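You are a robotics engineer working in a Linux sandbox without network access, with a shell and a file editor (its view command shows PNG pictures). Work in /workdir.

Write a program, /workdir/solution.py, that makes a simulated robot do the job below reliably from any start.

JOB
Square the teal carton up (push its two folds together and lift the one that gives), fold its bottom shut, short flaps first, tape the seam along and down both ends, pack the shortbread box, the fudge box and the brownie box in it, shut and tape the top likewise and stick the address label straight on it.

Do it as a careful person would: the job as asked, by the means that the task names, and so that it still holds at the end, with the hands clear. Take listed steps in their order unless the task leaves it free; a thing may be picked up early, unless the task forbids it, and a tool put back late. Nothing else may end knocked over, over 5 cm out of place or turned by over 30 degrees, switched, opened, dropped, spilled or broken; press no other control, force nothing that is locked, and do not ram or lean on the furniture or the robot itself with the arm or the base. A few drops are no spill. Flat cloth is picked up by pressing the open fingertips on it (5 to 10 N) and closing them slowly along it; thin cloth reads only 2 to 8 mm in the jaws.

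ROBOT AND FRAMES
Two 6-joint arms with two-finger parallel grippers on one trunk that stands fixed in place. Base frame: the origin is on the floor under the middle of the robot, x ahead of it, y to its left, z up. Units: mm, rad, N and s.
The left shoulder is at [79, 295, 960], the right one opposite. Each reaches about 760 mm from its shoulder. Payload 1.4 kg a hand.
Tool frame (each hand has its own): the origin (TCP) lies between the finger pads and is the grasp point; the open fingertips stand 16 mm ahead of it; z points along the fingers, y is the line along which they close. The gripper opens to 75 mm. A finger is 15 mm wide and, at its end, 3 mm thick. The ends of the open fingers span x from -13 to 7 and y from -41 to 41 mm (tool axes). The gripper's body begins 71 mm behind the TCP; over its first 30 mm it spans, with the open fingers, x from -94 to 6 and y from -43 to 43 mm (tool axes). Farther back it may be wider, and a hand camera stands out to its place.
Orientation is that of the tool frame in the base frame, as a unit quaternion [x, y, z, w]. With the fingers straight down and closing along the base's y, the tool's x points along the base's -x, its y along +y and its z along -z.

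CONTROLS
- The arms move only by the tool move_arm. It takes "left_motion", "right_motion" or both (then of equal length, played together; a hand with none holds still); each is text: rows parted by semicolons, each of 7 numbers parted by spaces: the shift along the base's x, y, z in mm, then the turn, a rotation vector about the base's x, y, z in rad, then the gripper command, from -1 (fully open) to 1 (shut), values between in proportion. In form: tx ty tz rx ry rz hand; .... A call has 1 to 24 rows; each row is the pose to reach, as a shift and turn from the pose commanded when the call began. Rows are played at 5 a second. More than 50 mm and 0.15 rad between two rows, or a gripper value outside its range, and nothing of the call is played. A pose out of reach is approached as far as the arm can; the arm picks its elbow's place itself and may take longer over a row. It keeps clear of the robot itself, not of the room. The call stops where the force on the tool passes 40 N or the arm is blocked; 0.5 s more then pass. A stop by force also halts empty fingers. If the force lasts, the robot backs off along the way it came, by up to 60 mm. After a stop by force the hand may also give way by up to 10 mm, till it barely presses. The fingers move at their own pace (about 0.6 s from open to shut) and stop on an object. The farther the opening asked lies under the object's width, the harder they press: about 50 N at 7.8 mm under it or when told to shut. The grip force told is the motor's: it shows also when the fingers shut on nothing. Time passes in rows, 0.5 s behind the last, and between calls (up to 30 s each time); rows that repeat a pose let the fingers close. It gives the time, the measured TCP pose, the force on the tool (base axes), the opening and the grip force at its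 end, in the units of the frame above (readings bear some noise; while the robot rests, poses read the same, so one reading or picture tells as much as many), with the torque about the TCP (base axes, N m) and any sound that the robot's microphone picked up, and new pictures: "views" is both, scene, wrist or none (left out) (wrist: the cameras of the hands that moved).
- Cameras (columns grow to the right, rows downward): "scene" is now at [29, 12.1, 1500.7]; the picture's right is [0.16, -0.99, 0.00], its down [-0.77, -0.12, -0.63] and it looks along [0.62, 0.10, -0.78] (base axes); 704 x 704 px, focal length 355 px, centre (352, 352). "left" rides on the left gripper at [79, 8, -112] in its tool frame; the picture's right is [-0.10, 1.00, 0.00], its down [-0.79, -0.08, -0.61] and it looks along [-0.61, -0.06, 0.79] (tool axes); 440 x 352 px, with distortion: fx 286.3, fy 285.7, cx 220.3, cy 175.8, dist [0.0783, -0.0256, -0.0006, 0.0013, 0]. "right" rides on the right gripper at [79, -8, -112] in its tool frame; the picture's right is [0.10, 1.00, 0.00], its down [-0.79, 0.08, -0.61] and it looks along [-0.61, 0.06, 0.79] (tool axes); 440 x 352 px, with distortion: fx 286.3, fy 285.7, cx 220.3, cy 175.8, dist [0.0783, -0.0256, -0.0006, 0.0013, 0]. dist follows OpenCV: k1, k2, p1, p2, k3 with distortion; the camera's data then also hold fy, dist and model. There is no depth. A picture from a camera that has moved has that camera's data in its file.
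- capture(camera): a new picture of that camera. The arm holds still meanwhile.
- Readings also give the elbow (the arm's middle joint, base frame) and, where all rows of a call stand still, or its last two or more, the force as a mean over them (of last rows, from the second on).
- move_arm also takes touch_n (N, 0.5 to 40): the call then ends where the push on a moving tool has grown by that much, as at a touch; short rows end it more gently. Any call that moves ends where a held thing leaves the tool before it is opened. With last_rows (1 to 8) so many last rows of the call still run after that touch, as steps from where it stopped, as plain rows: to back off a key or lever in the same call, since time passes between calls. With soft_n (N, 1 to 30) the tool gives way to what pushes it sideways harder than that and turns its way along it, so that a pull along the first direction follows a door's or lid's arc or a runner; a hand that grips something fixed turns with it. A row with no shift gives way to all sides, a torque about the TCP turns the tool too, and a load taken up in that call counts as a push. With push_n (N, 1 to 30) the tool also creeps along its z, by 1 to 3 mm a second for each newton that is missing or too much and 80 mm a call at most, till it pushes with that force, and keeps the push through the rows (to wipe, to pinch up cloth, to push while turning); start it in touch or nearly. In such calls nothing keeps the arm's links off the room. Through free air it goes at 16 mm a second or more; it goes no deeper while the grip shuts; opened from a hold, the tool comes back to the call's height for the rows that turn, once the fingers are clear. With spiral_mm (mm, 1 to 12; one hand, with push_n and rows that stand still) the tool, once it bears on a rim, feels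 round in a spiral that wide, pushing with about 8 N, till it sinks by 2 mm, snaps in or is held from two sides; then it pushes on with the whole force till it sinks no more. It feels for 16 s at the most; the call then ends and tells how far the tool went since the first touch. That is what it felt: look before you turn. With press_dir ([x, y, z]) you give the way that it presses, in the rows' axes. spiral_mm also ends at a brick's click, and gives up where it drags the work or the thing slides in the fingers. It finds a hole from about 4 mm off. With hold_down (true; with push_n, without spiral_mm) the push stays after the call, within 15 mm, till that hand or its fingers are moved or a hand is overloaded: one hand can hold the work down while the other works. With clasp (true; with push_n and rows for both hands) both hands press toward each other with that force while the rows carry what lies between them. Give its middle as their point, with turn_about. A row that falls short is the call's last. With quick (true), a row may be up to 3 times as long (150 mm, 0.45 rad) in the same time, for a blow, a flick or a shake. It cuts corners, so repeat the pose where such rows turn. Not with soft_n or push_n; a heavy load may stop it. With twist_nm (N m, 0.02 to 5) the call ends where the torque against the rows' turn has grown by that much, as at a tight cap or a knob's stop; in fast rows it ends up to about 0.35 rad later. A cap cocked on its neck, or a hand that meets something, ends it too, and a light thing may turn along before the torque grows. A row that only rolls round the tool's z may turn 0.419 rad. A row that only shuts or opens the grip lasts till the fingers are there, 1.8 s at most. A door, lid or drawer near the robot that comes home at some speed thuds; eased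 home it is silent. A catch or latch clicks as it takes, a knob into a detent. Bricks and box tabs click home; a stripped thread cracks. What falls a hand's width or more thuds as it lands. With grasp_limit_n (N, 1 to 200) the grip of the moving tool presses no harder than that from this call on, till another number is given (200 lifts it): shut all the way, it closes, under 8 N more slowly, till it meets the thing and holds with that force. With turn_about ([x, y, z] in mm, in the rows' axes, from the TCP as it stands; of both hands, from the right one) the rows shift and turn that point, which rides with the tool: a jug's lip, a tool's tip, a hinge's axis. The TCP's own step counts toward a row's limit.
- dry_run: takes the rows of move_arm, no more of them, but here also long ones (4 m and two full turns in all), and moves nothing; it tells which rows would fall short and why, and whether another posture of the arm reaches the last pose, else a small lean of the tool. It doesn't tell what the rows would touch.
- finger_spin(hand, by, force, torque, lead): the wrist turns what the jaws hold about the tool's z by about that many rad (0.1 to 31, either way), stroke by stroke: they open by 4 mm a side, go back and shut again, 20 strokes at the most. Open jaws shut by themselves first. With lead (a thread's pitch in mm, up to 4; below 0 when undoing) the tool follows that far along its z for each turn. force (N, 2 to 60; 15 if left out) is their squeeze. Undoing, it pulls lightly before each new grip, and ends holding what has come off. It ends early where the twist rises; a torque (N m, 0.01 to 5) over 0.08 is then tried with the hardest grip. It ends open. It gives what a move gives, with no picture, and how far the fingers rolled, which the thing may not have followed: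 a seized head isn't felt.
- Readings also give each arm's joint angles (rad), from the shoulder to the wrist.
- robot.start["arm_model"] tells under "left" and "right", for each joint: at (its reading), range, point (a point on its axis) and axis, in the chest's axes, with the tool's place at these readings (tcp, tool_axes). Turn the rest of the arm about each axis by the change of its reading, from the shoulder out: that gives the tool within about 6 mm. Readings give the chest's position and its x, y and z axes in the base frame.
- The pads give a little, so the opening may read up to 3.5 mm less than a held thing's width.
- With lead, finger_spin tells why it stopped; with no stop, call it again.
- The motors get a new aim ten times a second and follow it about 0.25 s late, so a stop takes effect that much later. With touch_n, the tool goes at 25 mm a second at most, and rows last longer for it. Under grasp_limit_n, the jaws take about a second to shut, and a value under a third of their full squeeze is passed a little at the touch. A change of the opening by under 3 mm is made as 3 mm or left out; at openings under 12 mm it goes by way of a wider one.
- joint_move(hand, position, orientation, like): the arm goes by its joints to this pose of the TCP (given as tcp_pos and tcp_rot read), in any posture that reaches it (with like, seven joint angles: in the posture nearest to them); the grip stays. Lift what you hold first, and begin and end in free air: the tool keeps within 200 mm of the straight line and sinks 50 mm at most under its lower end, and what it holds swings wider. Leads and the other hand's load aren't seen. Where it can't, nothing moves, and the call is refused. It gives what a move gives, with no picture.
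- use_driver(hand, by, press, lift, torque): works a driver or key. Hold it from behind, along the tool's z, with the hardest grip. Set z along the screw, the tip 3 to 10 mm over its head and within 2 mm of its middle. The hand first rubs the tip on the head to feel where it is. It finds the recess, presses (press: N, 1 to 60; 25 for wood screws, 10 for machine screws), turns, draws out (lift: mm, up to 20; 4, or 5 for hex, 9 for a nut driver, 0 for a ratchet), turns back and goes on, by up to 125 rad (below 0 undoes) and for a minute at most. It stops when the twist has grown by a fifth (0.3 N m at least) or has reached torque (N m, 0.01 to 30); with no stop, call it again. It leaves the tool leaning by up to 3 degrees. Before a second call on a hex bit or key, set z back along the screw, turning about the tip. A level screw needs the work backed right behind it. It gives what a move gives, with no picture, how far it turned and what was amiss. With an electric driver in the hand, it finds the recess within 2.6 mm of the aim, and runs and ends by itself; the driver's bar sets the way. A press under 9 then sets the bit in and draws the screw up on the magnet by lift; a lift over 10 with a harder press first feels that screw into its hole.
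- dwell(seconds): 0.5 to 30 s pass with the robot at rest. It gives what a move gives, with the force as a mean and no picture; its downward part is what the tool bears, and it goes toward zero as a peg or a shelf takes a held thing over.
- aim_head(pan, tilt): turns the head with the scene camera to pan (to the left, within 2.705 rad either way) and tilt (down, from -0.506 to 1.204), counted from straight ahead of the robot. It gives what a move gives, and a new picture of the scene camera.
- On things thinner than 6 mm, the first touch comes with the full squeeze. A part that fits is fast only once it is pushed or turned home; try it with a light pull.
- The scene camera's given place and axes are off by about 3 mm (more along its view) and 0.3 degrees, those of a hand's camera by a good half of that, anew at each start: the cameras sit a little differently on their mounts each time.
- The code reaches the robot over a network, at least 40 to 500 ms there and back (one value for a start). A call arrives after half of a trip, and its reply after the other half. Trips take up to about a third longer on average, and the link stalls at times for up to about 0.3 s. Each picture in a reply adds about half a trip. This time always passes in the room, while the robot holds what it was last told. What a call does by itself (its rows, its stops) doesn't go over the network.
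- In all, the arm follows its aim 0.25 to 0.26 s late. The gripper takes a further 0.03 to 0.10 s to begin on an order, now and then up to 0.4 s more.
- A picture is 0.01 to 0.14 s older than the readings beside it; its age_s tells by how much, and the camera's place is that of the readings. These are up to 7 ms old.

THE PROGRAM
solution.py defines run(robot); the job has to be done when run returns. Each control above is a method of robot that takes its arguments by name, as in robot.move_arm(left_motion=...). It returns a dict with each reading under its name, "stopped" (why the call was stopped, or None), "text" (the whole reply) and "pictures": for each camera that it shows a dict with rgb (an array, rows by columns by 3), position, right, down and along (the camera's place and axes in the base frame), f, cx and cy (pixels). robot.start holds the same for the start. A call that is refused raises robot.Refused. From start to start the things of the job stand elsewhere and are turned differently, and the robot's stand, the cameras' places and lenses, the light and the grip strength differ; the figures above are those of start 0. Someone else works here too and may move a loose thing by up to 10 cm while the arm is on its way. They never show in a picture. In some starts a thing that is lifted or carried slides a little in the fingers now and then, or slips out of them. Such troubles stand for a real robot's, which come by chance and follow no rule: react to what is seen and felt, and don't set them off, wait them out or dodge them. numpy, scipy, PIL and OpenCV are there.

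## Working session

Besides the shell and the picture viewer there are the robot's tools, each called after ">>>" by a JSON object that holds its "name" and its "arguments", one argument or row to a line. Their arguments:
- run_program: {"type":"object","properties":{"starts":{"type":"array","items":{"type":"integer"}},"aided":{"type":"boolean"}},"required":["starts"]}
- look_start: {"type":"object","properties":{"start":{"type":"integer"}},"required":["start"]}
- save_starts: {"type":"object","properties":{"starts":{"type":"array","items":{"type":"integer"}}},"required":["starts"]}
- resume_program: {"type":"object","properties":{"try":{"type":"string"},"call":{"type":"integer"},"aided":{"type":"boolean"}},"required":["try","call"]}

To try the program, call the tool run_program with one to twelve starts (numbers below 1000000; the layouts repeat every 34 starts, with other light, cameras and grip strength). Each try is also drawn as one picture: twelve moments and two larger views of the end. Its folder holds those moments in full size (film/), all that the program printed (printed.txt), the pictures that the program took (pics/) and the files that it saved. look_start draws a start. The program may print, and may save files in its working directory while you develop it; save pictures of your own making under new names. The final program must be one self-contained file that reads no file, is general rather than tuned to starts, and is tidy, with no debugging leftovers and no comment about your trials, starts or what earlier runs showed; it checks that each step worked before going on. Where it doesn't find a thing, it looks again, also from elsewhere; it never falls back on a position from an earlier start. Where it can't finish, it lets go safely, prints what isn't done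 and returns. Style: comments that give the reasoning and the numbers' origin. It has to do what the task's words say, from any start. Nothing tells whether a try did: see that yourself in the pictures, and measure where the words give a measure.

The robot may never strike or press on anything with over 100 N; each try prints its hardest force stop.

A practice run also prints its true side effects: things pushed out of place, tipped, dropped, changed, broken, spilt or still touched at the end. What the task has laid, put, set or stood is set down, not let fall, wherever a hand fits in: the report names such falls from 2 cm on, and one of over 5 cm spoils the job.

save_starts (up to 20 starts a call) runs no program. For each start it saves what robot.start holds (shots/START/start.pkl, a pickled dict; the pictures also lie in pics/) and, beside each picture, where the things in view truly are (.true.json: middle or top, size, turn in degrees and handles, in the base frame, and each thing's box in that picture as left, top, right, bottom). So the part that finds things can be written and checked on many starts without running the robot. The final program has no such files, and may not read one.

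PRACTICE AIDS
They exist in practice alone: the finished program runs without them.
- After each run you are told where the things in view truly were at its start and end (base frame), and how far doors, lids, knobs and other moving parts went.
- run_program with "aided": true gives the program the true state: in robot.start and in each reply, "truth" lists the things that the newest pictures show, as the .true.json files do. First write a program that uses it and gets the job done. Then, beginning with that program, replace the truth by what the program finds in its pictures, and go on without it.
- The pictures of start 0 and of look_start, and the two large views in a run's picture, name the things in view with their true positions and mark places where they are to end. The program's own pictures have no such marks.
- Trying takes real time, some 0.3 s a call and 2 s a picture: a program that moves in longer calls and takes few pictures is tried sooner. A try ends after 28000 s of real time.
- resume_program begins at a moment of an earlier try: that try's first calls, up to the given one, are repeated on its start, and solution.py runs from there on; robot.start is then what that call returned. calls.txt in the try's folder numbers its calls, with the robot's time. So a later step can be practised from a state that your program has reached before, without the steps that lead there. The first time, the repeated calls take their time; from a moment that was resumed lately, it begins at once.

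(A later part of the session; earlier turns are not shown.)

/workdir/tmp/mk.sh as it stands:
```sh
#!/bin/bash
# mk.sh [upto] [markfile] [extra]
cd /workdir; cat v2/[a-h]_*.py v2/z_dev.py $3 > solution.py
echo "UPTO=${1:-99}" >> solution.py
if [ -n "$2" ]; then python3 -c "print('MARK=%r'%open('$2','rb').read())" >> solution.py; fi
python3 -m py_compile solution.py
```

```bash
cd /workdir; cat v2/f_tape.py v2/z_dev.py
```

```text
# ------------------------------------------------------------------ taping

ROLLER = 12.0
GUN_BALLS = vec([[x, 29, 0, 19] for x in (-280, -250, -220, -190)] + [[0, 0, z, 13] for z in (-17, 17)] + [[-40, 22, 0, 30]]
                + [[-113 + 25 * np.cos(a), 58 + 25 * np.sin(a), 0, 38] for a in rad(np.arange(0, 360, 60))])


def gun_grip(lean, way, along):
    """Fingertips and tool axes, in the gun's axes, for a grip on its handle; way 1 has the camera toward the nose."""
    return vec(along - 235, 29, -17), axes(vec(np.sin(lean), 0, -np.cos(lean)), x=way * X)


GRIP_POINT, GRIP_AXES = gun_grip(rad(10), 1, 52)


def gun_key(roller, G, force=ZERO):
    p, R = roller + G @ GRIP_POINT, G @ GRIP_AXES
    return Key(p, R, 0, force, cross(roller - p, force) / 1000, GUN_WEIGHT, (GUN_CENTRE - GRIP_POINT) @ GRIP_AXES)


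def gun_held():
    return np.column_stack([(GUN_BALLS[:, :3] - GRIP_POINT) @ GRIP_AXES, GUN_BALLS[:, 3]])


def pivot_keys(place, to, way, lean):
    """The gun is turned and slid where it lies."""
    p, R = gun_grip(lean, way, 40)
    return [Key(roller + G @ p + 3 * Z, G @ R) for roller, G in (gun_at(*now) for now in np.linspace(place, to, 9))]


def plan_pivot(place, to, blocks):
    def margins(way, v):
        keys = [k.but(width=48) for k in pivot_keys(place, to, way, *v)[::4]]
        return np.r_[rate({'right': keys + [k.but(70 * Z) for k in keys[::2]]}, blocks, spare=40), 40 - 30 * abs(v[0])]
    way, v, margin = best_of(margins, [(way, [0], [-0.6], [0.6]) for way in (1, -1)], 25)
    return pivot_keys(place, to, way, *v), margin


STATION = vec(470, -130)  # where both arms reach the standing carton best


def work_place(place, blocks):
    """The wrist can't roll to the working grip until the gun's nose points well to the left; a far gun comes nearer too."""
    def worth(to):
        key = gun_key(*gun_at(*to))
        nose = min(b.distance(gun_at(*to)[0]) for b in blocks) - 10
        return merit(np.r_[rate({'right': [key, key.but(100 * Z)]}, blocks, spare=40), nose]) - norm((to - place) * (0.08, 0.08, 8))
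    # It also makes way for the carton, by 90 mm at most: the table goes on for at least 115 mm beyond it.
    ys = np.maximum(np.minimum(place[1] + vec(0, 35, 70), STATION[1] - 295), place[1] - 90)
    return max((vec(place[0] - x, y, yaw) for x in (0, 35, 70) for y in set(ys) for yaw in rad(np.arange(35, 100, 8))), key=worth)


def gun_axes(ahead, pitch):
    """The gun standing on its roller; at a pitch over a right angle its handle leans ahead."""
    nose, side = ahead * np.cos(pitch) - Z * np.sin(pitch), cross(Z, ahead)
    return np.column_stack([nose, cross(side, nose), side])


def lid(c):
    """The middle of the seam on a standing carton whose upper flaps are shut."""
    return c.middle + (RIM['long'] + CARD / 2) * Z


WALL = LONG / 2 + CARD + ROLLER  # from the middle of the seam to the roller on an end wall
LEG = 50.0  # of tape down each end
LAST_PITCH = rad(146)  # at less than 135 degrees the blade meets the far wall


def best_yaw(x, y):
    """With the seam pointing at the left shoulder, the right wrist passes between the body and the left elbow."""
    return azimuth(vec(x, y, 0) - shoulder('left') - 15 * Y)


def gun_skew(c):
    """On a carton that is turned too far to the right, the gun is held askew at the seam's end."""
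    return np.clip(best_yaw(*c.middle[:2]) - rad(3) - c.yaw, 0, rad(6))


def tape_axes(c):
    """x along the seam, toward the left end, and z up."""
    return axes(Z, x=-c.R[:, 0])


def tape_key(c, at, pitch, force=ZERO, skew=0.0):
    """The roller at a place and with a force, both in the seam's axes."""
    F = tape_axes(c)
    return gun_key(lid(c) + F @ at, spin(2, skew) @ gun_axes(F[:, 0], pitch), F @ force)


def long_edges(c):
    """Where the free edges of the near and the far long flap stand, across the seam."""
    return vec([side * ((SHORT + CARD) / 2 - FLAP * np.sin(c.flaps[upper_end(c), wall])) for side, wall in zip((-1, 1), long_walls(c))])


def seam_key(c, dip, angle):
    """The left hand's fingertips, one on each long flap 60 mm from its crease, near the left end; at first they are centred on the gap."""
    aside = np.interp(angle, rad([40, 64]), (long_edges(c).mean(), 0))
    p = lid(c) - 60 * c.R[:, 0] + aside * cross(Z, c.R[:, 0]) + (60 * np.cos(angle) + 7 * np.cos(dip)) * Z
    width = min(75, SHORT + CARD - 120 * np.sin(angle))
    return Key(p, axes(heading(c.yaw, dip), y=cross(Z, c.R[:, 0])), width, -14 * np.sin(angle) * Z)


def plan_seam(c, things):
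    def keys(dip):
        return [seam_key(c, dip, angle) for angle in rad([40, 52, 64, 76, 90])]
    return keys(max(rad([50, 46, 42, 38, 34]), key=lambda dip: 20 * dip + min(15, rate({'left': keys(dip)}, things).min())))


def stands_up(view, c):
    """How teal the picture is where the near long flap, had the fingers missed it, would show beyond the shut carton."""
    flap = folded(c, WALLS, rad(50)).panels()[upper_end(c), long_walls(c)[0]]
    points = vec([flap.at(x, y, 0) for x in np.linspace(-95, 95, 39) for y in np.linspace(0, 32, 8)])
    return view.amount('teal', points[first_hit(view.eye, points - 15 * Z - view.eye, carton_parts(c))[0] == ''])


def steady_key(c, v):
    """The left hand presses on the far flap, clear of the gun."""
    along, aside, turn, dip, roll = v
    z = heading(c.yaw + turn, dip)
    R = axes(z, y=cross(Z, z)) @ spin(2, roll)
    return Key(lid(c) - along * c.R[:, 0] + aside * cross(Z, c.R[:, 0]) + R @ (np.clip(3 * R[2], -1, 1) * (7, 3, 0)), R, 0, -13 * Z)


def plan_steady(c, things):
    way = (0, ROLLER, rad(118)), (WALL + 10, 18, LAST_PITCH), (WALL, -LEG, LAST_PITCH)
    keys = [tape_key(c, vec(x, 0, z), pitch, -4 * Z, gun_skew(c)) for x, z, pitch in way]
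    body, gun = [c.body()], gun_held()

    def margins(_, v):
        key = steady_key(c, v)
        hand = arm_balls('left', solve('left', [key])[0], np.zeros(1))[0]
        gap = min((cdist(k.p + gun[:, :3] @ k.R.T, hand) - RADII - gun[:, 3:]).min() for k in keys)
        return np.r_[rate({'left': [key] * 3, 'right': keys}, things, lambda i: body, 25), gap]
    choices = [(None, [70, 55, -0.55, 0.55, roll], [20, 40, -1.2, 0.45, -2], [80, 58, 0.3, 1.3, 2]) for roll in (-1.3, -0.5, 0.3)]
    _, v, margin = best_of(margins, choices, 150)
    return steady_key(c, v), margin


class Roller:
    """Leads the gun's roller by the joints' readings, in the seam's axes, and listens to the tape."""

    def __init__(self, arms, c):
        self.arms, self.c = arms, c
        self.offset, self.skew, self.heard = np.zeros(3), 0.0, ''

    def place(self):
        tip, R = self.arms.pose('right')
        return (tip - R @ GRIP_AXES.T @ GRIP_POINT - lid(self.c)) @ tape_axes(self.c)

    def has_heard(self, sound):
        """Whether that sound was made since the last time of asking."""
        heard, self.heard = self.heard, self.heard.replace(sound, '')
        return sound in heard

    def insist(self, step, **paths):
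        """While the tape joins gun and carton there is no way back, so a move that was stopped is made again."""
        for left in (2, 1, 0):
            try:
                return self.arms.move(step, **paths)
            except Trouble as trouble:
                if not left or self.arms.opening('right') < 15 or isinstance(trouble, Short):
                    raise
            finally:
                self.heard += ''.join(line for line in self.arms.reading['text'].splitlines() if line.startswith('heard'))

    def swing(self, angle):
        """Turn the gun about the upright through its roller."""
        key, turn = self.arms.goal['right'], spin(2, angle)
        roller = key.p - key.R @ GRIP_AXES.T @ GRIP_POINT
        self.skew += angle
        with suppress(Short):
            self.insist(30, right=key.but(p=roller + turn @ (key.p - roller), R=turn @ key.R))

    def go(self, x, z, pitch, force=ZERO, free='', step=8):
        """What the roller misses across the seam, and along the axes named free, is made up for in the next move.

        Where the robot keeps the hand off its other arm or its body, 3 degrees of skew give it 17 mm more room.
        """
        aim = vec(x, 0, z)
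        for left in (3, 2, 1, 0):
            try:
                self.insist(step, right=tape_key(self.c, aim + self.offset, pitch, force, self.skew))
                break
            except Short as short:
                if not left:
                    raise
                self.swing(rad(3 if 'other arm' in str(short) else -3))
        self.offset -= 0.6 * (self.place() - aim) * ['x' in free, True, 'z' in free]


def taped(view, c):
    """Whether both ends and the middle of the seam look less teal than the flaps beside them."""
    def teal(x, ys):
        return view.amount('teal', [lid(c) + tape_axes(c) @ vec(x + dx, y, 0) for dx in (-15, 0, 15) for y in ys])
    return all(teal(x, (-8, 0, 8)) < 0.15 + 0.5 * teal(x, (-52, -44, 44, 52)) for x in (-80, 0, 80))


# ---------------------------------------------------------------- labelling

LABEL_ASIDE = 42.0  # from the seam, on the flap toward the robot, as the leaflet shows it
# The fingertips' way as the label is laid: back from where its far end is to lie, and up from the lid.
LAYING = ((61, 70), (61, 52), (62, 44), (68, 35), (73, 24), (77, 12), (78, 5))


def pinch_key(label, side, dip):
    """The jaws above and below the label's overhanging end, 12 mm in."""
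    return Key(label.at(-33, 0, -2), axes(heading(azimuth(label.R[:, 0]), dip), x=side * label.R[:, 1]), 26)


def peel_keys(label, key):
    return [key.but(label.R @ vec(shift), width=0) for shift in ((-5, 0, 10), (-10, 0, 25), (-30, 0, 55), (-50, 0, 75))]


def label_place(c):
    return Block(lid(c) - LABEL_ASIDE * cross(Z, c.R[:, 0]), spin(2, c.yaw), (90, 56, 0.3))


def lay_keys(c, side, way):
    """The label hangs from the jaws; its far end sticks first, and the rest is lowered without slack."""
    place = label_place(c)
    R = axes(heading(c.yaw, rad(30)), x=side * place.R[:, 1])
    return [Key(place.at(45 - back, 0, up), R) for back, up in way]


def plan_label(label, c, things):
    def margins(side, v):
        key = pinch_key(label, side, *v)
        return np.r_[rate({'left': [key.but(-40 * key.R[:, 2]), key, peel_keys(label, key)[-1]]}, things + [c.body()], spare=30),
                     rate({'left': lay_keys(c, side, LAYING[::6])}, things, lambda i: [c.body()], 30), 30 - 60 * abs(v[0] - 0.42)]
    side, v, margin = best_of(margins, [(side, [0.42], [0.25], [0.55]) for side in (1, -1)], 20)
    return side, v[0], margin


def press_keys(points, turns, width, force, v):
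    """The fingertips side by side on level surfaces, pressing down; the hand turns with the thing it presses on."""
    way, dip = v
    R = axes(heading(way, dip), y=heading(way + np.pi / 2))
    return [Key(p + 7 * np.cos(dip) * Z, spin(2, turn) @ R, width, force) for p, turn in zip(points, turns)]


def plan_press(points, turns, width, blocks, ways, hands=HANDS):
    """The hand and its keys for pressing on these points; ways are the ranges of the azimuths in which it may point."""
    def margins(hand, v):
        keys = press_keys(points[::len(points) - 1], turns[::len(turns) - 1], width, -6 * Z, v)
        return np.r_[rate({hand: keys + [k.but(40 * Z, force=ZERO) for k in keys]}, blocks, spare=25, table=False), 30 * v[1]]
    choices = [(hand, [(low + high) / 2, dip], [low, 0.6], [high, 1.5]) for hand in hands for low, high in ways for dip in (0.85, 1.3)]
    hand, v, margin = best_of(margins, choices, 50)
    return hand, press_keys(points, turns, width, ZERO, v), margin

import pickle,traceback,builtins
np.set_printoptions(precision=2,suppress=True,linewidth=170)
I=lambda v: ','.join('%d'%round(x) for x in np.ravel(v))
MARK=None; UPTO=99
LOGF=open('log.txt','a'); JOB=[None]; LOOKED=[]; TRUTH={}
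def log(*a): builtins.print('%d'%JOB[0].arms.robot.n,*a,file=LOGF,flush=True)
class Count:
    def __init__(s,r,n=0): s.r=r; s.n=n; s.start=r.start; s.Refused=r.Refused
    def __getattr__(s,k):
        def f(**kw):
            s.n+=1; r=getattr(s.r,k)(**kw); h=[l for l in r['text'].splitlines() if l.startswith('heard')]
            if h and 'rip' not in h[0] or r.get('stopped'): log('   !',r.get('stopped'),*h)
            for l in r['text'].splitlines():
                if 'leant' in l or 'out of reach' in l: log('   !',l[:150])
            if r.get('truth') is not None and k=='capture': TRUTH.clear(); TRUTH.update({t['name']:t for t in r['truth']})
            return r
        return f
CLS={'Key':Key,'Block':Block,'Carton':Carton}
def pack(o):
    if isinstance(o,dict): return {k:pack(v) for k,v in o.items()}
    if isinstance(o,list): return [pack(v) for v in o]
    if type(o).__name__ in CLS: return ('@',type(o).__name__,vars(o))
    return o
def unpack(o):
    if isinstance(o,dict): return {k:unpack(v) for k,v in o.items()}
    if isinstance(o,list): return [unpack(v) for v in o]
    if isinstance(o,tuple) and len(o)==3 and isinstance(o[0],str) and o[0]=='@': x=object.__new__(CLS[o[1]]); x.__dict__.update(o[2]); return x
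    return o
def state(job):
    return pack({'arms':{k:v for k,v in vars(job.arms).items() if k not in('robot','reading')},'job':{k:v for k,v in vars(job).items() if k not in('arms','eyes')},'error':job.eyes.error,'reading':{k:v for k,v in job.arms.reading.items() if k.startswith(('left_','right_'))}})
OPP={'front':'back','back':'front','left':'right','right':'left'}
def true_carton(T,c0):
    out=[]
    for swap in (0,1):
        c=c0.but(); P={}; name=lambda w: OPP[w] if swap else w
        for n,t in T.items():
            w=n.split()
            if not n.startswith('teal carton') or 'centre' not in t: continue
            if n.endswith('flap'): k=(TOP if w[3]=='top' else BOTTOM),name(w[2]); c.flaps[k]=rad(t['now']); P[k]=t['centre']
            elif n.endswith('wall'): c.shear=rad(180-t['now'] if w[2]=='back' else t['now']); P[name(w[2])]=t['centre']
            elif n=='teal carton': P[name('front')]=t['centre']
        def res(v):
            B=c.but(x=v[0],y=v[1],yaw=v[2]).panels()
            return np.r_[np.ravel([B[k].middle[:2]-p[:2] for k,p in P.items()]),0.01*(v[0]-c0.x),0.01*(v[1]-c0.y),3*(v[2]-c0.yaw)]
        r=least_squares(res,[c.x,c.y,c.yaw]); out.append((r.cost+50*abs(r.x[2]-c0.yaw),c.but(x=r.x[0],y=r.x[1],yaw=r.x[2])))
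    return min(out,key=lambda o:o[0])[1]
def tell(c):
    e=upper_end(c); return '%s y%.0f t%d s%.0f f%s'%(I(c.middle[:2]),np.degrees(c.yaw),c.turns,np.degrees(c.shear),I(np.degrees([c.flaps[e if c.turns%2 else BOTTOM,w] for w in WALLS])))
def true_place(name):
    T=TRUTH
    if name in BOXES and name in T: return I([*T[name]['centre'],T[name]['yaw'],T[name].get('tilt',0)])
    if name=='label' and 'address label' in T: t=T['address label']; return I([*t['centre'],t['yaw']+90])
    if name=='tape gun' and 'red tape gun' in T: t=T['red tape gun']; return I([*(vec(t['centre'])+spin(2,rad(t['yaw']))@(GUN_CENTRE-vec(-141,46,0))),t['yaw']])
def wrapf(owner,name,after=None,before=None):
    f=getattr(owner,name) if owner else globals()[name]
    def g(*a,**k):
        if before: before(*a,**k)
        r=f(*a,**k)
        if after: after(r,*a,**k)
        return r
    setattr(owner,name,g) if owner else globals().__setitem__(name,g)
def looked(v,eyes,cam='scene'):
    LOOKED.append(dict(n=eyes.arms.robot.n,cam=cam,truth=dict(TRUTH),state=pickle.dumps(state(JOB[0])),pic={k:(cv2.imencode('.png',np.asarray(x))[1] if k=='rgb' else x) for k,x in eyes.arms.reading['pictures'][cam].items()}))
    pickle.dump(LOOKED[-1],open('look_%04d.pkl'%LOOKED[-1]['n'],'wb')); LOOKED.clear()
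wrapf(Eyes,'look',looked)
wrapf(Eyes,'calibrate',lambda r,e,*a: log('calib',tell(r[0]),'true',tell(true_carton(TRUTH,r[0])),I(100*r[1]),e.error['scene'][:3].round(1),*[np.degrees(e.arms.zero[h]).round(1) for h in HANDS]))
wrapf(None,'fit_carton',lambda r,v,c,span,turn: log('  carton',span,'%.2f'%r[1],tell(r[0]),'true',tell(true_carton(TRUTH,r[0]))))
wrapf(None,'fit',lambda r,v,m,around,span,turn: span in(20,30,40) and log('  fit',v.camera,span,I([*r[0][:2],np.degrees(r[0][2])]),'%.2f %.2f'%(r[1],v.coverage(m(*r[0])))))
placed=lambda name: name in JOB[0].places and I([*JOB[0].places[name][:2],np.degrees(JOB[0].places[name][2])])
wrapf(Job,'locate',lambda r,j,name: log('locate',name,placed(name),'true',true_place(name)))
wrapf(Job,'look_again',lambda r,j,h,name,*a: log('again',h,name,placed(name),'true',true_place(name)))
wrapf(Job,'hold',before=lambda j,h,w,what: log('  hold',what,j.arms.opening(h)))
wrapf(Job,'see_label',lambda r,j: log('label',I([*r.middle[:2],np.degrees(azimuth(r.R[:,0]))]),'carton',tell(j.c),'true',true_place('label')))
wrapf(None,'taped',lambda r,v,c: log('taped',r,*[I([100*v.amount('teal',[lid(c)+tape_axes(c)@vec(x+dx,y,0) for dx in (-15,0,15) for y in ys]) for ys in ((-8,0,8),(-52,-44,44,52))]) for x in (-80,0,80)]))
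wrapf(None,'stands_up',lambda r,v,c: log('  stands %.2f'%r))
wrapf(Job,'run_tape',lambda r,j: log('strip good',r))
wrapf(Roller,'go',lambda r,s,x,z,p,*a,**k: log('  roll %d,%d,%d'%(x,z,np.degrees(p)),I(s.place()),*[l[6:] for l in s.arms.reading['text'].splitlines() if l.startswith('heard')]))
for nm in 'slide_flat draw_nearer relay pry_flap swing lay_down stand_upright stand centre bend fold_short pivot_gun take_gun put_back shut_long run_tape pack_box take_label let_go'.split():
    if hasattr(Job,nm): wrapf(Job,nm,before=lambda j,*a,nm=nm: log(nm.upper(),*[x for x in a if isinstance(x,str)]))
for nm,pick in dict(plan_pry=lambda r:I(r[2]),plan_swing=lambda r:(I(np.degrees(r[0][:5])),I(r[2])),plan_pivot=lambda r:I(r[1]),plan_bend=lambda r:(r[0],I(r[2])),plan_short=lambda r:I(r[1]),plan_lay_down=lambda r:I(r[1]),plan_upright=lambda r:(r[0],I(r[2]),r[3]),plan_steady=lambda r:I(r[1]),plan_rake=lambda r:(r[0],r[1],I(r[2])),plan_pack=lambda r:(r[0],I(r[2])),plan_label=lambda r:(r[0],I(r[2])),plan_relay=lambda r:r and (int(r[0]),r[1],r[2],r[3].round(2).tolist(),I(r[4].middle))).items():
    wrapf(None,nm,lambda r,*a,nm=nm,pick=pick,**k: log('  ',nm,pick(r)))
VERB=[0]
wrapf(Job,'run_tape',before=lambda j: log('  seam tip',I(j.arms.pose('left')[0]-j.arms.goal['left'].p),j.arms.opening('left'),j.arms.goal['left'].width))
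def moved(r,arms,*a,**k):
    if VERB[0]:
        for h in HANDS:
            if h in k: g=arms.goal[h]; p,R=arms.pose(h); log('     ',h,'goal',I(g.p),'miss',I(p-g.p),I(np.degrees(to_vector(R@g.R.T))),'F',I(g.force),'w',arms.opening(h))
        if VERB[0]>1:
            arms.robot.capture(camera='scene'); log('        true',*['%s:%s/%d'%(n[12:16]+n.split()[-2][:1],I(t['centre']),t.get('now',t.get('yaw'))) for n,t in sorted(TRUTH.items()) if n in ('teal carton','teal carton back bottom flap','teal carton front bottom flap','teal carton front top flap','teal carton back top flap','carton leaflet')])
wrapf(Arms,'move',moved)
wrapf(Job,'see_tumbled',lambda r,j,*a: log('tumbled',tell(j.c)))
wrapf(Job,'draw_nearer',lambda *a:VERB.__setitem__(0,0),lambda *a:VERB.__setitem__(0,1))
wrapf(None,'short_state',lambda r,c,h,tip: log('     ',h[0],I([np.degrees(r[0]),r[1]]),I(JOB[0].arms.goal[h].force)))
def print(*a,**k):
    builtins.print(*a,**k)
    if JOB[0]: log('PRINT',*a)
def run(robot):
    first=0
    if MARK is None: job=Job(Count(robot))
    else:
        n,first,st=pickle.loads(MARK); st=unpack(st); r=Count(robot,n); r.start={**st['reading'],**robot.start}
        job=Job(r); job.arms.__dict__.update(st['arms']); job.__dict__.update(st['job']); job.eyes.error=st['error']
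    JOB[0]=job; done=[]
    try:
        if 'prelude' in globals(): prelude(job)
        for i,(name,step) in enumerate(job.steps()):
            if first<=i<UPTO:
                log('=====',i,name,job.arms.reading.get('clock')); step(); done.append('%d:%d'%(i+1,job.arms.robot.n))
                pickle.dump((job.arms.robot.n,i+1,state(job)),open('mark_%d.pkl'%(i+1),'wb'))
    except Exception as e:
        print('TROUBLE',repr(e),[(f.name,f.lineno) for f in traceback.extract_tb(e.__traceback__) if f.name not in('g','<lambda>','run','attempt')])
    print(*done)
    job.arms.robot.aim_head(pan=0,tilt=-0.5)
```

```bash
cd /workdir; cat runs/101_start37/log.txt | cut -c1-170; echo ----; cat runs/100_start37/log.txt | cut -c1-170 | head -40; cat v2/c_things.py
```

```text
230 TAKE_GUN
230 PIVOT_GUN
230    plan_pivot 44,31,83,125,40
232   fit right 20 423,-571,7 1.00 0.66
232 again right tape gun 423,-571,7 true 410,-578,769,5
232    plan_pivot 46,31,83,125,40
234   hold tape gun 21.8
240   fit right 20 363,-551,35 0.86 1.00
240 again right tape gun 363,-551,35 true 357,-555,769,34
242   hold tape gun 21.8
245   hold tape gun 21.8
245 SHUT_LONG
248   carton 15 0.89 489,-167 y-56 t1 s90 f42,90,41,90 true 488,-165 y-57 t1 s90 f43,86,41,86
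252   carton 25 0.67 486,-161 y-53 t1 s90 f90,90,90,90 true 487,-162 y-56 t1 s90 f90,90,90,90
252   stands 0.00
252   seam tip -9,10,-7 33.8 33.5
252 RUN_TAPE
253   roll -135,-50,85 -138,-1,-50
254   roll -126,-50,85 -125,0,-50
255   roll -120,-50,85 -113,2,-48
256   roll -113,-25,85 -112,2,-28
257   roll -113,-2,85 -107,-2,2
258   roll -135,-2,85 -134,3,2
259   roll -135,-50,85 -136,-4,-45
260   roll -126,-50,85 -126,1,-55
261   roll -120,-50,85 -112,3,-48
262   roll -111,-25,85 -111,1,-28
263   roll -111,-2,85 -74,-3,12
264   roll -135,-2,85 -131,3,0
265   roll -135,-50,85 -136,-2,-44
266   roll -126,-50,85 -125,-2,-54
267   roll -120,-50,85 -111,1,-51
268   roll -111,-25,85 -110,3,-28
269   roll -111,-2,85 -100,-4,7
270   roll -135,-2,85 -132,2,-4
270 PRINT TROUBLE Trouble('the tape does not stick') [('prelude', 2727), ('run_tape', 2404)]
270 PRINT
----
230 TAKE_GUN
230 PIVOT_GUN
230    plan_pivot 44,31,83,125,40
232   fit right 20 424,-573,6 1.00 0.64
232 again right tape gun 424,-573,6 true 410,-578,769,5
232    plan_pivot 46,31,83,125,40
234   hold tape gun 21.8
240   fit right 20 361,-547,35 0.86 1.00
240 again right tape gun 361,-547,35 true 355,-551,769,34
242   hold tape gun 21.9
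245   hold tape gun 21.9
245 skew 5.221619418076765
255 bad 26 473,-179 y-53 t1 s90 f42,86,34,86
255   stands front 1.00
255   stands back 0.78
270 bad -26 470,-187 y-57 t1 s90 f89,90,90,90
270   stands front 0.01
270   stands back 1.00
279   carton 30 0.66 465,-200 y-53 t1 s90 f47,90,50,90 true 469,-204 y-54 t1 s90 f46,87,49,87
279 SHUT_LONG
282   carton 15 0.39 476,-229 y-53 t1 s90 f47,90,50,90 true 469,-204 y-54 t1 s90 f46,87,49,87
286   carton 25 0.94 467,-199 y-53 t1 s90 f90,90,90,90 true 468,-203 y-54 t1 s90 f90,90,90,90
287   stands front 0.00
287   stands back 0.93
287 PRINT TROUBLE Trouble('the long flaps are not shut') [('prelude', 2738), ('shut_long', 2383)]
287 PRINT


# ------------------------------------------------------------------ things

LONG, SHORT, CARD, FLAP = 210.0, 150.0, 3.5, 76.0  # the carton's inside, its card and its flaps
RIM = {'long': 50.5, 'short': 47.0}  # the flaps' creases, from the middle of the walls
WALLS = ('front', 'left', 'back', 'right')
BOTTOM, TOP = -1, 1
BOXES = {'shortbread box': (120, 50, 38), 'fudge box': (90, 48, 32), 'brownie box': (75, 52, 36)}
GUN_WEIGHT, GUN_CENTRE = 4.6, vec(-135, 45, 0)


class Carton:
    """The carton as twelve panels.

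    Its own axes are x along the front wall, y toward its top and z toward the back wall; the origin
    is the middle of the front wall's inner face. shear is the angle between front and left wall (near
    zero when flat), flaps[end, wall] how far a flap is folded in. It rests on the table after so many
    quarter turns about x: lying, bottom up, lying on its back wall, upright.
    """

    def __init__(self, x, y, yaw, turns=0, shear=rad(2), flaps=None):
        self.x, self.y, self.yaw, self.turns, self.shear = x, y, yaw, turns, shear
        self.flaps = dict(flaps or {(end, wall): 0.0 for end in (BOTTOM, TOP) for wall in WALLS})

    def but(self, **changes):
        return Carton(**{**vars(self), **changes})

    @property
    def R(self):
        return spin(2, self.yaw) @ spin(0, -self.turns * np.pi / 2)

    @property
    def origin(self):
        height = (CARD, RIM['long'] + FLAP, CARD + SHORT * np.sin(self.shear), RIM['long'] + CARD / 2)[self.turns]
        return vec(self.x, self.y, TABLE + height)

    @property
    def rise(self):
        """From the front wall to the back wall, in the carton's own axes."""
        return SHORT * vec(np.cos(self.shear), 0, np.sin(self.shear))

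    @property
    def middle(self):
        return self.at(*self.rise / 2)

    def at(self, *local):
        return self.origin + self.R @ vec(local)

    def moved_to(self, middle):
        x, y = vec(self.x, self.y) + middle[:2] - self.middle[:2]
        return self.but(x=x, y=y)

    def own_panels(self):
        up = self.rise / SHORT
        side = cross(up, Y)
        walls = {'front': (ZERO, -Z), 'back': (self.rise, Z),
                 'left': (self.rise / 2 - LONG / 2 * X, side), 'right': (self.rise / 2 + LONG / 2 * X, -side)}
        panels = {}
        for wall, (inner, out) in walls.items():
            width, rim = (LONG, RIM['long']) if wall in ('front', 'back') else (SHORT, RIM['short'])
            middle = inner + out * CARD / 2
            panels[wall] = Block(middle, axes(out, y=Y), (width + CARD, 2 * rim, CARD))
            for end in (BOTTOM, TOP):
                c, s = np.cos(self.flaps[end, wall]), np.sin(self.flaps[end, wall])
                along = end * c * Y - s * out
                R = axes(c * out + end * s * Y, y=along)
                panels[end, wall] = Block(middle + end * rim * Y + along * FLAP / 2, R, (width - 6, FLAP, CARD))
        return panels

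    def panels(self):
        origin, R = self.origin, self.R
        return {name: b.placed(origin, R) for name, b in self.own_panels().items()}

    def blocks(self):
        return list(self.panels().values())

    def body(self):
        """The walls and what they enclose, as one block."""
        return Block(self.middle, self.R, (LONG + 2 * CARD, 2 * RIM['long'] + CARD, SHORT + 2 * CARD))


def upper_end(c):
    return BOTTOM if c.turns == 1 else TOP


def flat_at(x, y, yaw):
    return Carton(0, 0, yaw).moved_to(vec(x, y))


def box_at(name, x, y, yaw):
    return Block((x, y, TABLE + BOXES[name][2] / 2), spin(2, yaw), BOXES[name])


# The gun's own axes: x from handle to nose, y toward the side with the roll, z off the table
# when it lies there; the origin is the middle of its roller.
HANDLE = Block((-235, 29, 0), np.eye(3), (120, 22, 32))
GUN = [HANDLE, Block((-113, 58, 0), np.eye(3), (104, 104, 58)), Block((-30, 16, 0), np.eye(3), (84, 56, 58))]


def gun_at(x, y, yaw):
    """The roller and axes of the gun lying with its centre of gravity at x, y."""
    return vec(x, y, TABLE + 29) - spin(2, yaw) @ GUN_CENTRE, spin(2, yaw)


def label_at(x, y, yaw):
    """The label on its feeder, whose edge it overhangs by 20 mm toward -x."""
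    return Block((x, y, TABLE + 75), spin(2, yaw), (90, 56, 0.3))


def tray_at(x, y, yaw, height=16):
    """The wooden tray of another job, to the left."""
    return Block((x, y, TABLE + height / 2), spin(2, yaw), (260, 190, height))


def solid(name, place):
    """The blocks that a thing at its place takes up."""
    if name in BOXES:
        return [box_at(name, *place)]
    if name == 'tape gun':
        return [block.placed(*gun_at(*place)) for block in GUN]
    if name == 'label':
        label = label_at(*place)
        return [Block(label.at(38, 0, -37.5), label.R, (118, 120, 75)), label]
    return [tray_at(*place, 105)]  # with the biscuits that stand on it


DEPTH = 400.0  # of the free part of the table; behind it the leaflets lean back


def leaflets(edge):
    return Block((edge + DEPTH + 60, 0, TABLE + 130), spin(1, rad(23)), (10, 2000, 290))
```

```bash
cd /workdir; for r in 094_start58 094_start54 094_start60 094_start43 094_start35 094_start37 094_start13 094_start34 094_start73 097_start37 098_start37; do echo "== $r"; grep -A7 -E "^[0-9]+   carton 25" runs/$r/log.txt | grep -E "carton 25|roll -(120|1[01][0-9]|12[1-9]),(-25|-2|-50),85" | cut -c1-120; done
```

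```text
== 094_start58
227   carton 25 0.92 459,-119 y-50 t1 s90 f90,90,90,90 true 463,-110 y-50 t1 s90 f90,90,90,90
227   carton 25 0.76 459,-119 y-50 t1 s90 f40,90,90,90 true 463,-110 y-50 t1 s90 f90,90,90,90
227   carton 25 0.90 459,-118 y-50 t1 s90 f90,90,40,90 true 463,-110 y-50 t1 s90 f90,90,90,90
229   roll -126,-50,85 -126,0,-50
230   roll -120,-50,85 -121,1,-48  rip
231   roll -120,-25,85 -121,2,-29  rip
232   roll -120,-2,85 -120,0,-4
479   carton 25 0.83 465,-135 y-45 t3 s90 f90,90,90,90 true 470,-125 y-45 t3 s90 f90,90,90,90
479   carton 25 0.66 465,-134 y-45 t3 s90 f90,90,40,90 true 470,-125 y-45 t3 s90 f90,90,90,90
479   carton 25 0.70 465,-134 y-45 t3 s90 f40,90,90,90 true 470,-125 y-45 t3 s90 f90,90,90,90
481   roll -126,-50,85 -126,-1,-51
482   roll -120,-50,85 -122,0,-51  rip
483   roll -122,-25,85 -122,1,-26  rip
484   roll -122,-2,85 -120,1,-3
== 094_start54
235   carton 25 0.91 462,-121 y-52 t1 s90 f90,90,90,90 true 467,-115 y-52 t1 s90 f90,90,90,90
235   carton 25 0.77 462,-121 y-52 t1 s90 f40,90,90,90 true 467,-115 y-52 t1 s90 f90,90,90,90
235   carton 25 0.85 461,-120 y-52 t1 s90 f90,90,40,90 true 467,-115 y-52 t1 s90 f90,90,90,90
237   roll -126,-50,85 -127,-1,-50
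238   roll -120,-50,85 -122,0,-49  rip
239   roll -122,-25,85 -122,0,-27  rip
240   roll -122,-2,85 -118,0,1  rip
443   carton 25 0.84 456,-136 y-46 t3 s90 f90,90,90,90 true 463,-130 y-46 t3 s90 f90,90,90,90
443   carton 25 0.65 456,-136 y-46 t3 s90 f90,90,40,90 true 463,-130 y-46 t3 s90 f90,90,90,90
443   carton 25 0.81 456,-136 y-46 t3 s90 f40,90,90,90 true 463,-130 y-46 t3 s90 f90,90,90,90
445   roll -126,-50,85 -126,1,-50
446   roll -120,-50,85 -123,2,-50  rip
447   roll -122,-25,85 -122,2,-26
448   roll -122,-2,85 -113,-1,3
== 094_start60
254   carton 25 1.00 466,-70 y-47 t1 s90 f90,90,90,90 true 465,-72 y-47 t1 s90 f90,90,90,90
254   carton 25 0.85 466,-70 y-47 t1 s90 f41,90,90,90 true 465,-72 y-47 t1 s90 f90,90,90,90
254   carton 25 0.95 465,-70 y-47 t1 s90 f90,90,40,90 true 465,-72 y-47 t1 s90 f90,90,90,90
256   roll -126,-50,85 -127,0,-49
257   roll -120,-50,85 -119,0,-46  rip
258   roll -118,-25,85 -119,1,-29
259   roll -118,-2,85 -118,1,-4  rip
456   carton 25 0.89 464,-124 y-52 t3 s90 f90,90,90,90 true 464,-125 y-52 t3 s90 f90,90,90,90
456   carton 25 0.74 464,-124 y-52 t3 s90 f90,90,40,90 true 464,-125 y-52 t3 s90 f90,90,90,90
456   carton 25 0.78 463,-123 y-52 t3 s90 f40,90,90,90 true 464,-125 y-52 t3 s90 f90,90,90,90
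458   roll -126,-50,85 -128,0,-51
459   roll -120,-50,85 -119,2,-48  rip
460   roll -119,-25,85 -120,1,-26  rip
461   roll -119,-2,85 -117,0,-2
== 094_start43
284   carton 25 0.76 468,-122 y-48 t1 s90 f90,90,90,90 true 467,-121 y-48 t1 s89 f90,90,90,90
284   carton 25 0.62 469,-123 y-48 t1 s90 f40,90,90,90 true 467,-121 y-48 t1 s89 f90,90,90,90
284   carton 25 0.72 467,-122 y-48 t1 s90 f90,90,41,90 true 467,-121 y-48 t1 s89 f90,90,90,90
286   roll -126,-50,85 -132,-1,-48
287   roll -120,-50,85 -129,0,-48  rip
288   roll -128,-25,85 -129,0,-29
289   roll -128,-2,85 -129,1,-3  rip
516   carton 25 0.61 465,-121 y-40 t3 s90 f90,90,90,90 true 464,-119 y-42 t3 s90 f90,90,90,90
516   carton 25 0.59 466,-122 y-39 t3 s90 f90,90,40,90 true 464,-119 y-42 t3 s90 f90,90,90,90
516   carton 25 0.69 464,-121 y-39 t3 s90 f40,90,90,90 true 464,-119 y-42 t3 s90 f90,90,90,90
553   carton 25 0.65 464,-117 y-40 t3 s90 f90,90,90,90 true 464,-115 y-41 t3 s90 f90,90,90,90
553   carton 25 0.70 465,-118 y-39 t3 s90 f90,90,41,90 true 464,-115 y-41 t3 s90 f90,90,90,90
553   carton 25 0.70 464,-117 y-39 t3 s90 f40,90,90,90 true 464,-115 y-41 t3 s90 f90,90,90,90
590   carton 25 0.65 464,-115 y-39 t3 s90 f90,90,90,90 true 463,-113 y-41 t3 s90 f90,90,90,90
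590   carton 25 0.63 464,-115 y-39 t3 s90 f90,90,40,90 true 463,-113 y-41 t3 s90 f90,90,90,90
590   carton 25 0.73 463,-115 y-39 t3 s90 f40,90,90,90 true 463,-113 y-41 t3 s90 f90,90,90,90
618   carton 25 0.68 464,-115 y-39 t3 s90 f90,90,90,90 true 463,-112 y-41 t3 s90 f90,90,90,90
618   carton 25 0.69 463,-115 y-39 t3 s90 f90,90,39,90 true 463,-112 y-41 t3 s90 f90,90,90,90
618   carton 25 0.70 463,-114 y-39 t3 s90 f40,90,90,90 true 463,-112 y-41 t3 s90 f90,90,90,90
620   roll -126,-50,85 -131,-1,-50
621   roll -120,-50,85 -126,1,-46  rip
622   roll -126,-25,85 -128,3,-30  rip
623   roll -126,-2,85 -127,2,-4
== 094_start35
296   carton 25 0.84 471,-112 y-51 t1 s90 f90,90,90,90 true 472,-110 y-51 t1 s90 f90,90,90,90
296   carton 25 0.70 470,-112 y-51 t1 s90 f40,90,90,90 true 472,-110 y-51 t1 s90 f90,90,90,90
296   carton 25 0.75 470,-112 y-51 t1 s90 f90,90,40,90 true 472,-110 y-51 t1 s90 f90,90,90,90
298   roll -126,-50,85 -128,0,-49
299   roll -120,-50,85 -124,0,-48  rip
300   roll -124,-25,85 -124,1,-28  rip
301   roll -124,-2,85 -124,1,-3
== 094_start37
252   carton 25 0.86 487,-160 y-56 t1 s90 f90,90,90,90 true 488,-165 y-57 t1 s90 f90,90,90,90
252   carton 25 0.74 487,-160 y-56 t1 s90 f38,90,90,90 true 488,-165 y-57 t1 s90 f90,90,90,90
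252   carton 25 0.78 486,-160 y-56 t1 s90 f90,90,40,90 true 488,-165 y-57 t1 s90 f90,90,90,90
254   roll -126,-50,85 -127,0,-50
255   roll -120,-50,85 -115,1,-48  rip
256   roll -114,-25,85 -113,0,-26  rip
257   roll -114,-2,85 -103,-1,5  rip
== 094_start13
== 094_start34
231   carton 25 0.85 495,-76 y-46 t1 s90 f90,90,90,90 true 500,-77 y-46 t1 s90 f90,90,90,90
231   carton 25 0.68 495,-76 y-46 t1 s90 f40,90,90,90 true 500,-77 y-46 t1 s90 f90,90,90,90
231   carton 25 0.78 494,-76 y-46 t1 s90 f90,90,40,90 true 500,-77 y-46 t1 s90 f90,90,90,90
233   roll -126,-50,85 -128,-1,-51
234   roll -120,-50,85 -121,1,-48  rip
235   roll -121,-25,85 -122,1,-28  rip
236   roll -121,-2,85 -120,1,-3  rip
289   carton 25 0.92 497,-78 y-45 t1 s90 f90,90,90,90 true 503,-78 y-46 t1 s90 f90,90,90,90
289   carton 25 0.77 496,-78 y-45 t1 s90 f40,90,90,90 true 503,-78 y-46 t1 s90 f90,90,90,90
289   carton 25 0.77 496,-78 y-45 t1 s90 f90,90,40,90 true 503,-78 y-46 t1 s90 f90,90,90,90
291   roll -126,-50,85 -127,-1,-51
292   roll -120,-50,85 -122,1,-50  rip
293   roll -121,-25,85 -122,2,-30
294   roll -121,-2,85 -121,0,1
352   carton 25 0.80 541,-120 y-47 t1 s90 f90,90,90,90 true 546,-122 y-47 t1 s90 f90,90,90,90
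352   carton 25 0.66 541,-120 y-47 t1 s90 f40,90,90,90 true 546,-122 y-47 t1 s90 f90,90,90,90
352   carton 25 0.73 541,-120 y-47 t1 s90 f90,90,40,90 true 546,-122 y-47 t1 s90 f90,90,90,90
354   roll -126,-50,85 -127,-1,-50
355   roll -120,-50,85 -122,0,-48  rip
356   roll -121,-25,85 -122,1,-28  rip
357   roll -121,-2,85 -120,0,-3
453   carton 25 0.75 546,-117 y-46 t1 s90 f90,90,90,90 true 551,-118 y-47 t1 s90 f90,90,90,90
453   carton 25 0.62 546,-117 y-46 t1 s90 f40,90,90,90 true 551,-118 y-47 t1 s90 f90,90,90,90
453   carton 25 0.70 546,-117 y-46 t1 s90 f90,90,40,90 true 551,-118 y-47 t1 s90 f90,90,90,90
455   roll -126,-50,85 -129,0,-50
456   roll -120,-50,85 -121,1,-50  rip
457   roll -121,-25,85 -122,1,-27
458   roll -121,-2,85 -94,-2,6  rip
== 094_start73
287   carton 25 0.89 515,-121 y-50 t1 s90 f90,90,90,90 true 520,-119 y-51 t1 s90 f90,90,90,90
287   carton 25 0.72 515,-121 y-50 t1 s90 f40,90,90,90 true 520,-119 y-51 t1 s90 f90,90,90,90
287   carton 25 0.89 514,-121 y-50 t1 s90 f90,90,40,90 true 520,-119 y-51 t1 s90 f90,90,90,90
289   roll -126,-50,85 -126,-2,-47
290   roll -120,-50,85 -117,1,-49  rip
291   roll -117,-25,85 -118,1,-26  rip
292   roll -117,-2,85 -117,-2,0
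341   carton 25 0.84 522,-121 y-50 t1 s90 f90,90,90,90 true 525,-119 y-50 t1 s90 f90,90,90,90
341   carton 25 0.68 522,-121 y-50 t1 s90 f40,90,90,90 true 525,-119 y-50 t1 s90 f90,90,90,90
341   carton 25 0.76 521,-121 y-50 t1 s90 f90,90,41,90 true 525,-119 y-50 t1 s90 f90,90,90,90
343   roll -126,-50,85 -129,1,-51
344   roll -120,-50,85 -117,1,-47  rip
345   roll -116,-25,85 -117,-1,-28  rip
346   roll -116,-2,85 -116,0,-1  rip
396   carton 25 0.87 530,-129 y-50 t1 s90 f90,90,90,90 true 534,-126 y-50 t1 s90 f90,90,90,90
396   carton 25 0.70 530,-129 y-49 t1 s90 f40,90,90,90 true 534,-126 y-50 t1 s90 f90,90,90,90
396   carton 25 0.78 530,-129 y-49 t1 s90 f90,90,40,90 true 534,-126 y-50 t1 s90 f90,90,90,90
398   roll -126,-50,85 -128,0,-50
399   roll -120,-50,85 -118,1,-50  rip
400   roll -117,-25,85 -118,-1,-28
401   roll -117,-2,85 -118,-1,-2  rip
451   carton 25 0.87 540,-127 y-49 t1 s90 f90,90,90,90 true 546,-124 y-48 t1 s90 f90,90,90,90
451   carton 25 0.72 539,-127 y-49 t1 s90 f40,90,90,90 true 546,-124 y-48 t1 s90 f90,90,90,90
451   carton 25 0.79 539,-127 y-48 t1 s90 f90,90,40,90 true 546,-124 y-48 t1 s90 f90,90,90,90
453   roll -126,-50,85 -125,1,-51
454   roll -120,-50,85 -118,1,-51  rip
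455   roll -117,-25,85 -119,2,-28  rip
456   roll -117,-2,85 -116,-2,2  rip
== 097_start37
== 098_start37
252   carton 25 0.86 487,-160 y-56 t1 s90 f90,90,90,90 true 488,-164 y-57 t1 s90 f90,90,90,90
252   carton 25 0.74 487,-160 y-56 t1 s90 f39,90,90,90 true 488,-164 y-57 t1 s90 f90,90,90,90
252   carton 25 0.78 487,-159 y-56 t1 s90 f90,90,40,90 true 488,-164 y-57 t1 s90 f90,90,90,90
255   roll -126,-50,85 -125,0,-51
256   roll -120,-50,85 -113,2,-50  rip
257   roll -113,-25,85 -114,0,-25  rip
258   roll -113,-2,85 -104,-1,3
```

```bash
cd /workdir; cat tmp/mkl.sh; cat tmp/lk.py; ls runs/101_start37 runs/101_start37/film; cat tmp/sub.py
```

```text
#!/bin/bash
# mkl.sh RUN n first upto [extra.py]: build a program that resumes at the look of call n
cd /workdir
python3 - <<PY
import pickle,glob
d=pickle.load(open(glob.glob('runs/$1*/look_%04d.pkl'%$2)[0],'rb'))
pickle.dump(($2,$3,pickle.loads(d['state'])),open('tmp/mark.pkl','wb'))
PY
tmp/mk.sh $4 tmp/mark.pkl $5
"""lk.py run scale cols x y w h n... : crops of saved looks (wrist views whole)"""
import sys,pickle,cv2,numpy as np,glob
run=glob.glob('/workdir/runs/%s*'%sys.argv[1])[0]; sc=float(sys.argv[2]); cols=int(sys.argv[3]); x,y,w,h=map(int,sys.argv[4:8]); ims=[]
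for n in sys.argv[8:]:
    r=run
    if '/' in n: r,n=n.split('/'); r=glob.glob('/workdir/runs/%s*'%r)[0]
    e=pickle.load(open(r+'/look_%04d.pkl'%int(n),'rb')); im=cv2.imdecode(e['pic']['rgb'],1)[...,::-1]
    im=im[y:y+h,x:x+w] if e['cam']=='scene' else im[:290]
    im=cv2.resize(im,None,fx=sc*w/im.shape[1],fy=sc*w/im.shape[1],interpolation=cv2.INTER_CUBIC); im=(255*(im/255.)**0.8).astype('uint8')
    cv2.putText(im,n,(4,16),0,0.55,(0,0,255),2); ims.append(im)
H=max(i.shape[0] for i in ims);W=max(i.shape[1] for i in ims); ims=[cv2.copyMakeBorder(i,0,H-i.shape[0],0,W-i.shape[1],0) for i in ims]
while len(ims)%cols: ims.append(ims[0]*0)
cv2.imwrite('/workdir/tmp/s.png',np.vstack([np.hstack(ims[i:i+cols]) for i in range(0,len(ims),cols)]))
runs/101_start37:
calls.txt
film
film.png
log.txt
look_0232.pkl
look_0240.pkl
look_0248.pkl
look_0252.pkl
pics
printed.txt
solution.py

runs/101_start37/film:
00_653s.png
01_653s.png
02_653s.png
03_653s.png
04_690s.png
05_690s.png
06_703s.png
07_703s.png
08_732s.png
09_732s.png
10_733s.png
11_733s.png
def sub(f,a,b,cnt=1):
    f='/workdir/v2/'+f; s=open(f).read(); assert a in s,(f,a); open(f,'w').write(s.replace(a,b,cnt))
def between(f,a,b,new):
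    "replace from the start of a up to (not including) b"
    f='/workdir/v2/'+f; s=open(f).read(); i=s.index(a); j=s.index(b,i+1) if b else len(s); open(f,'w').write(s[:i]+new+s[j:])
```

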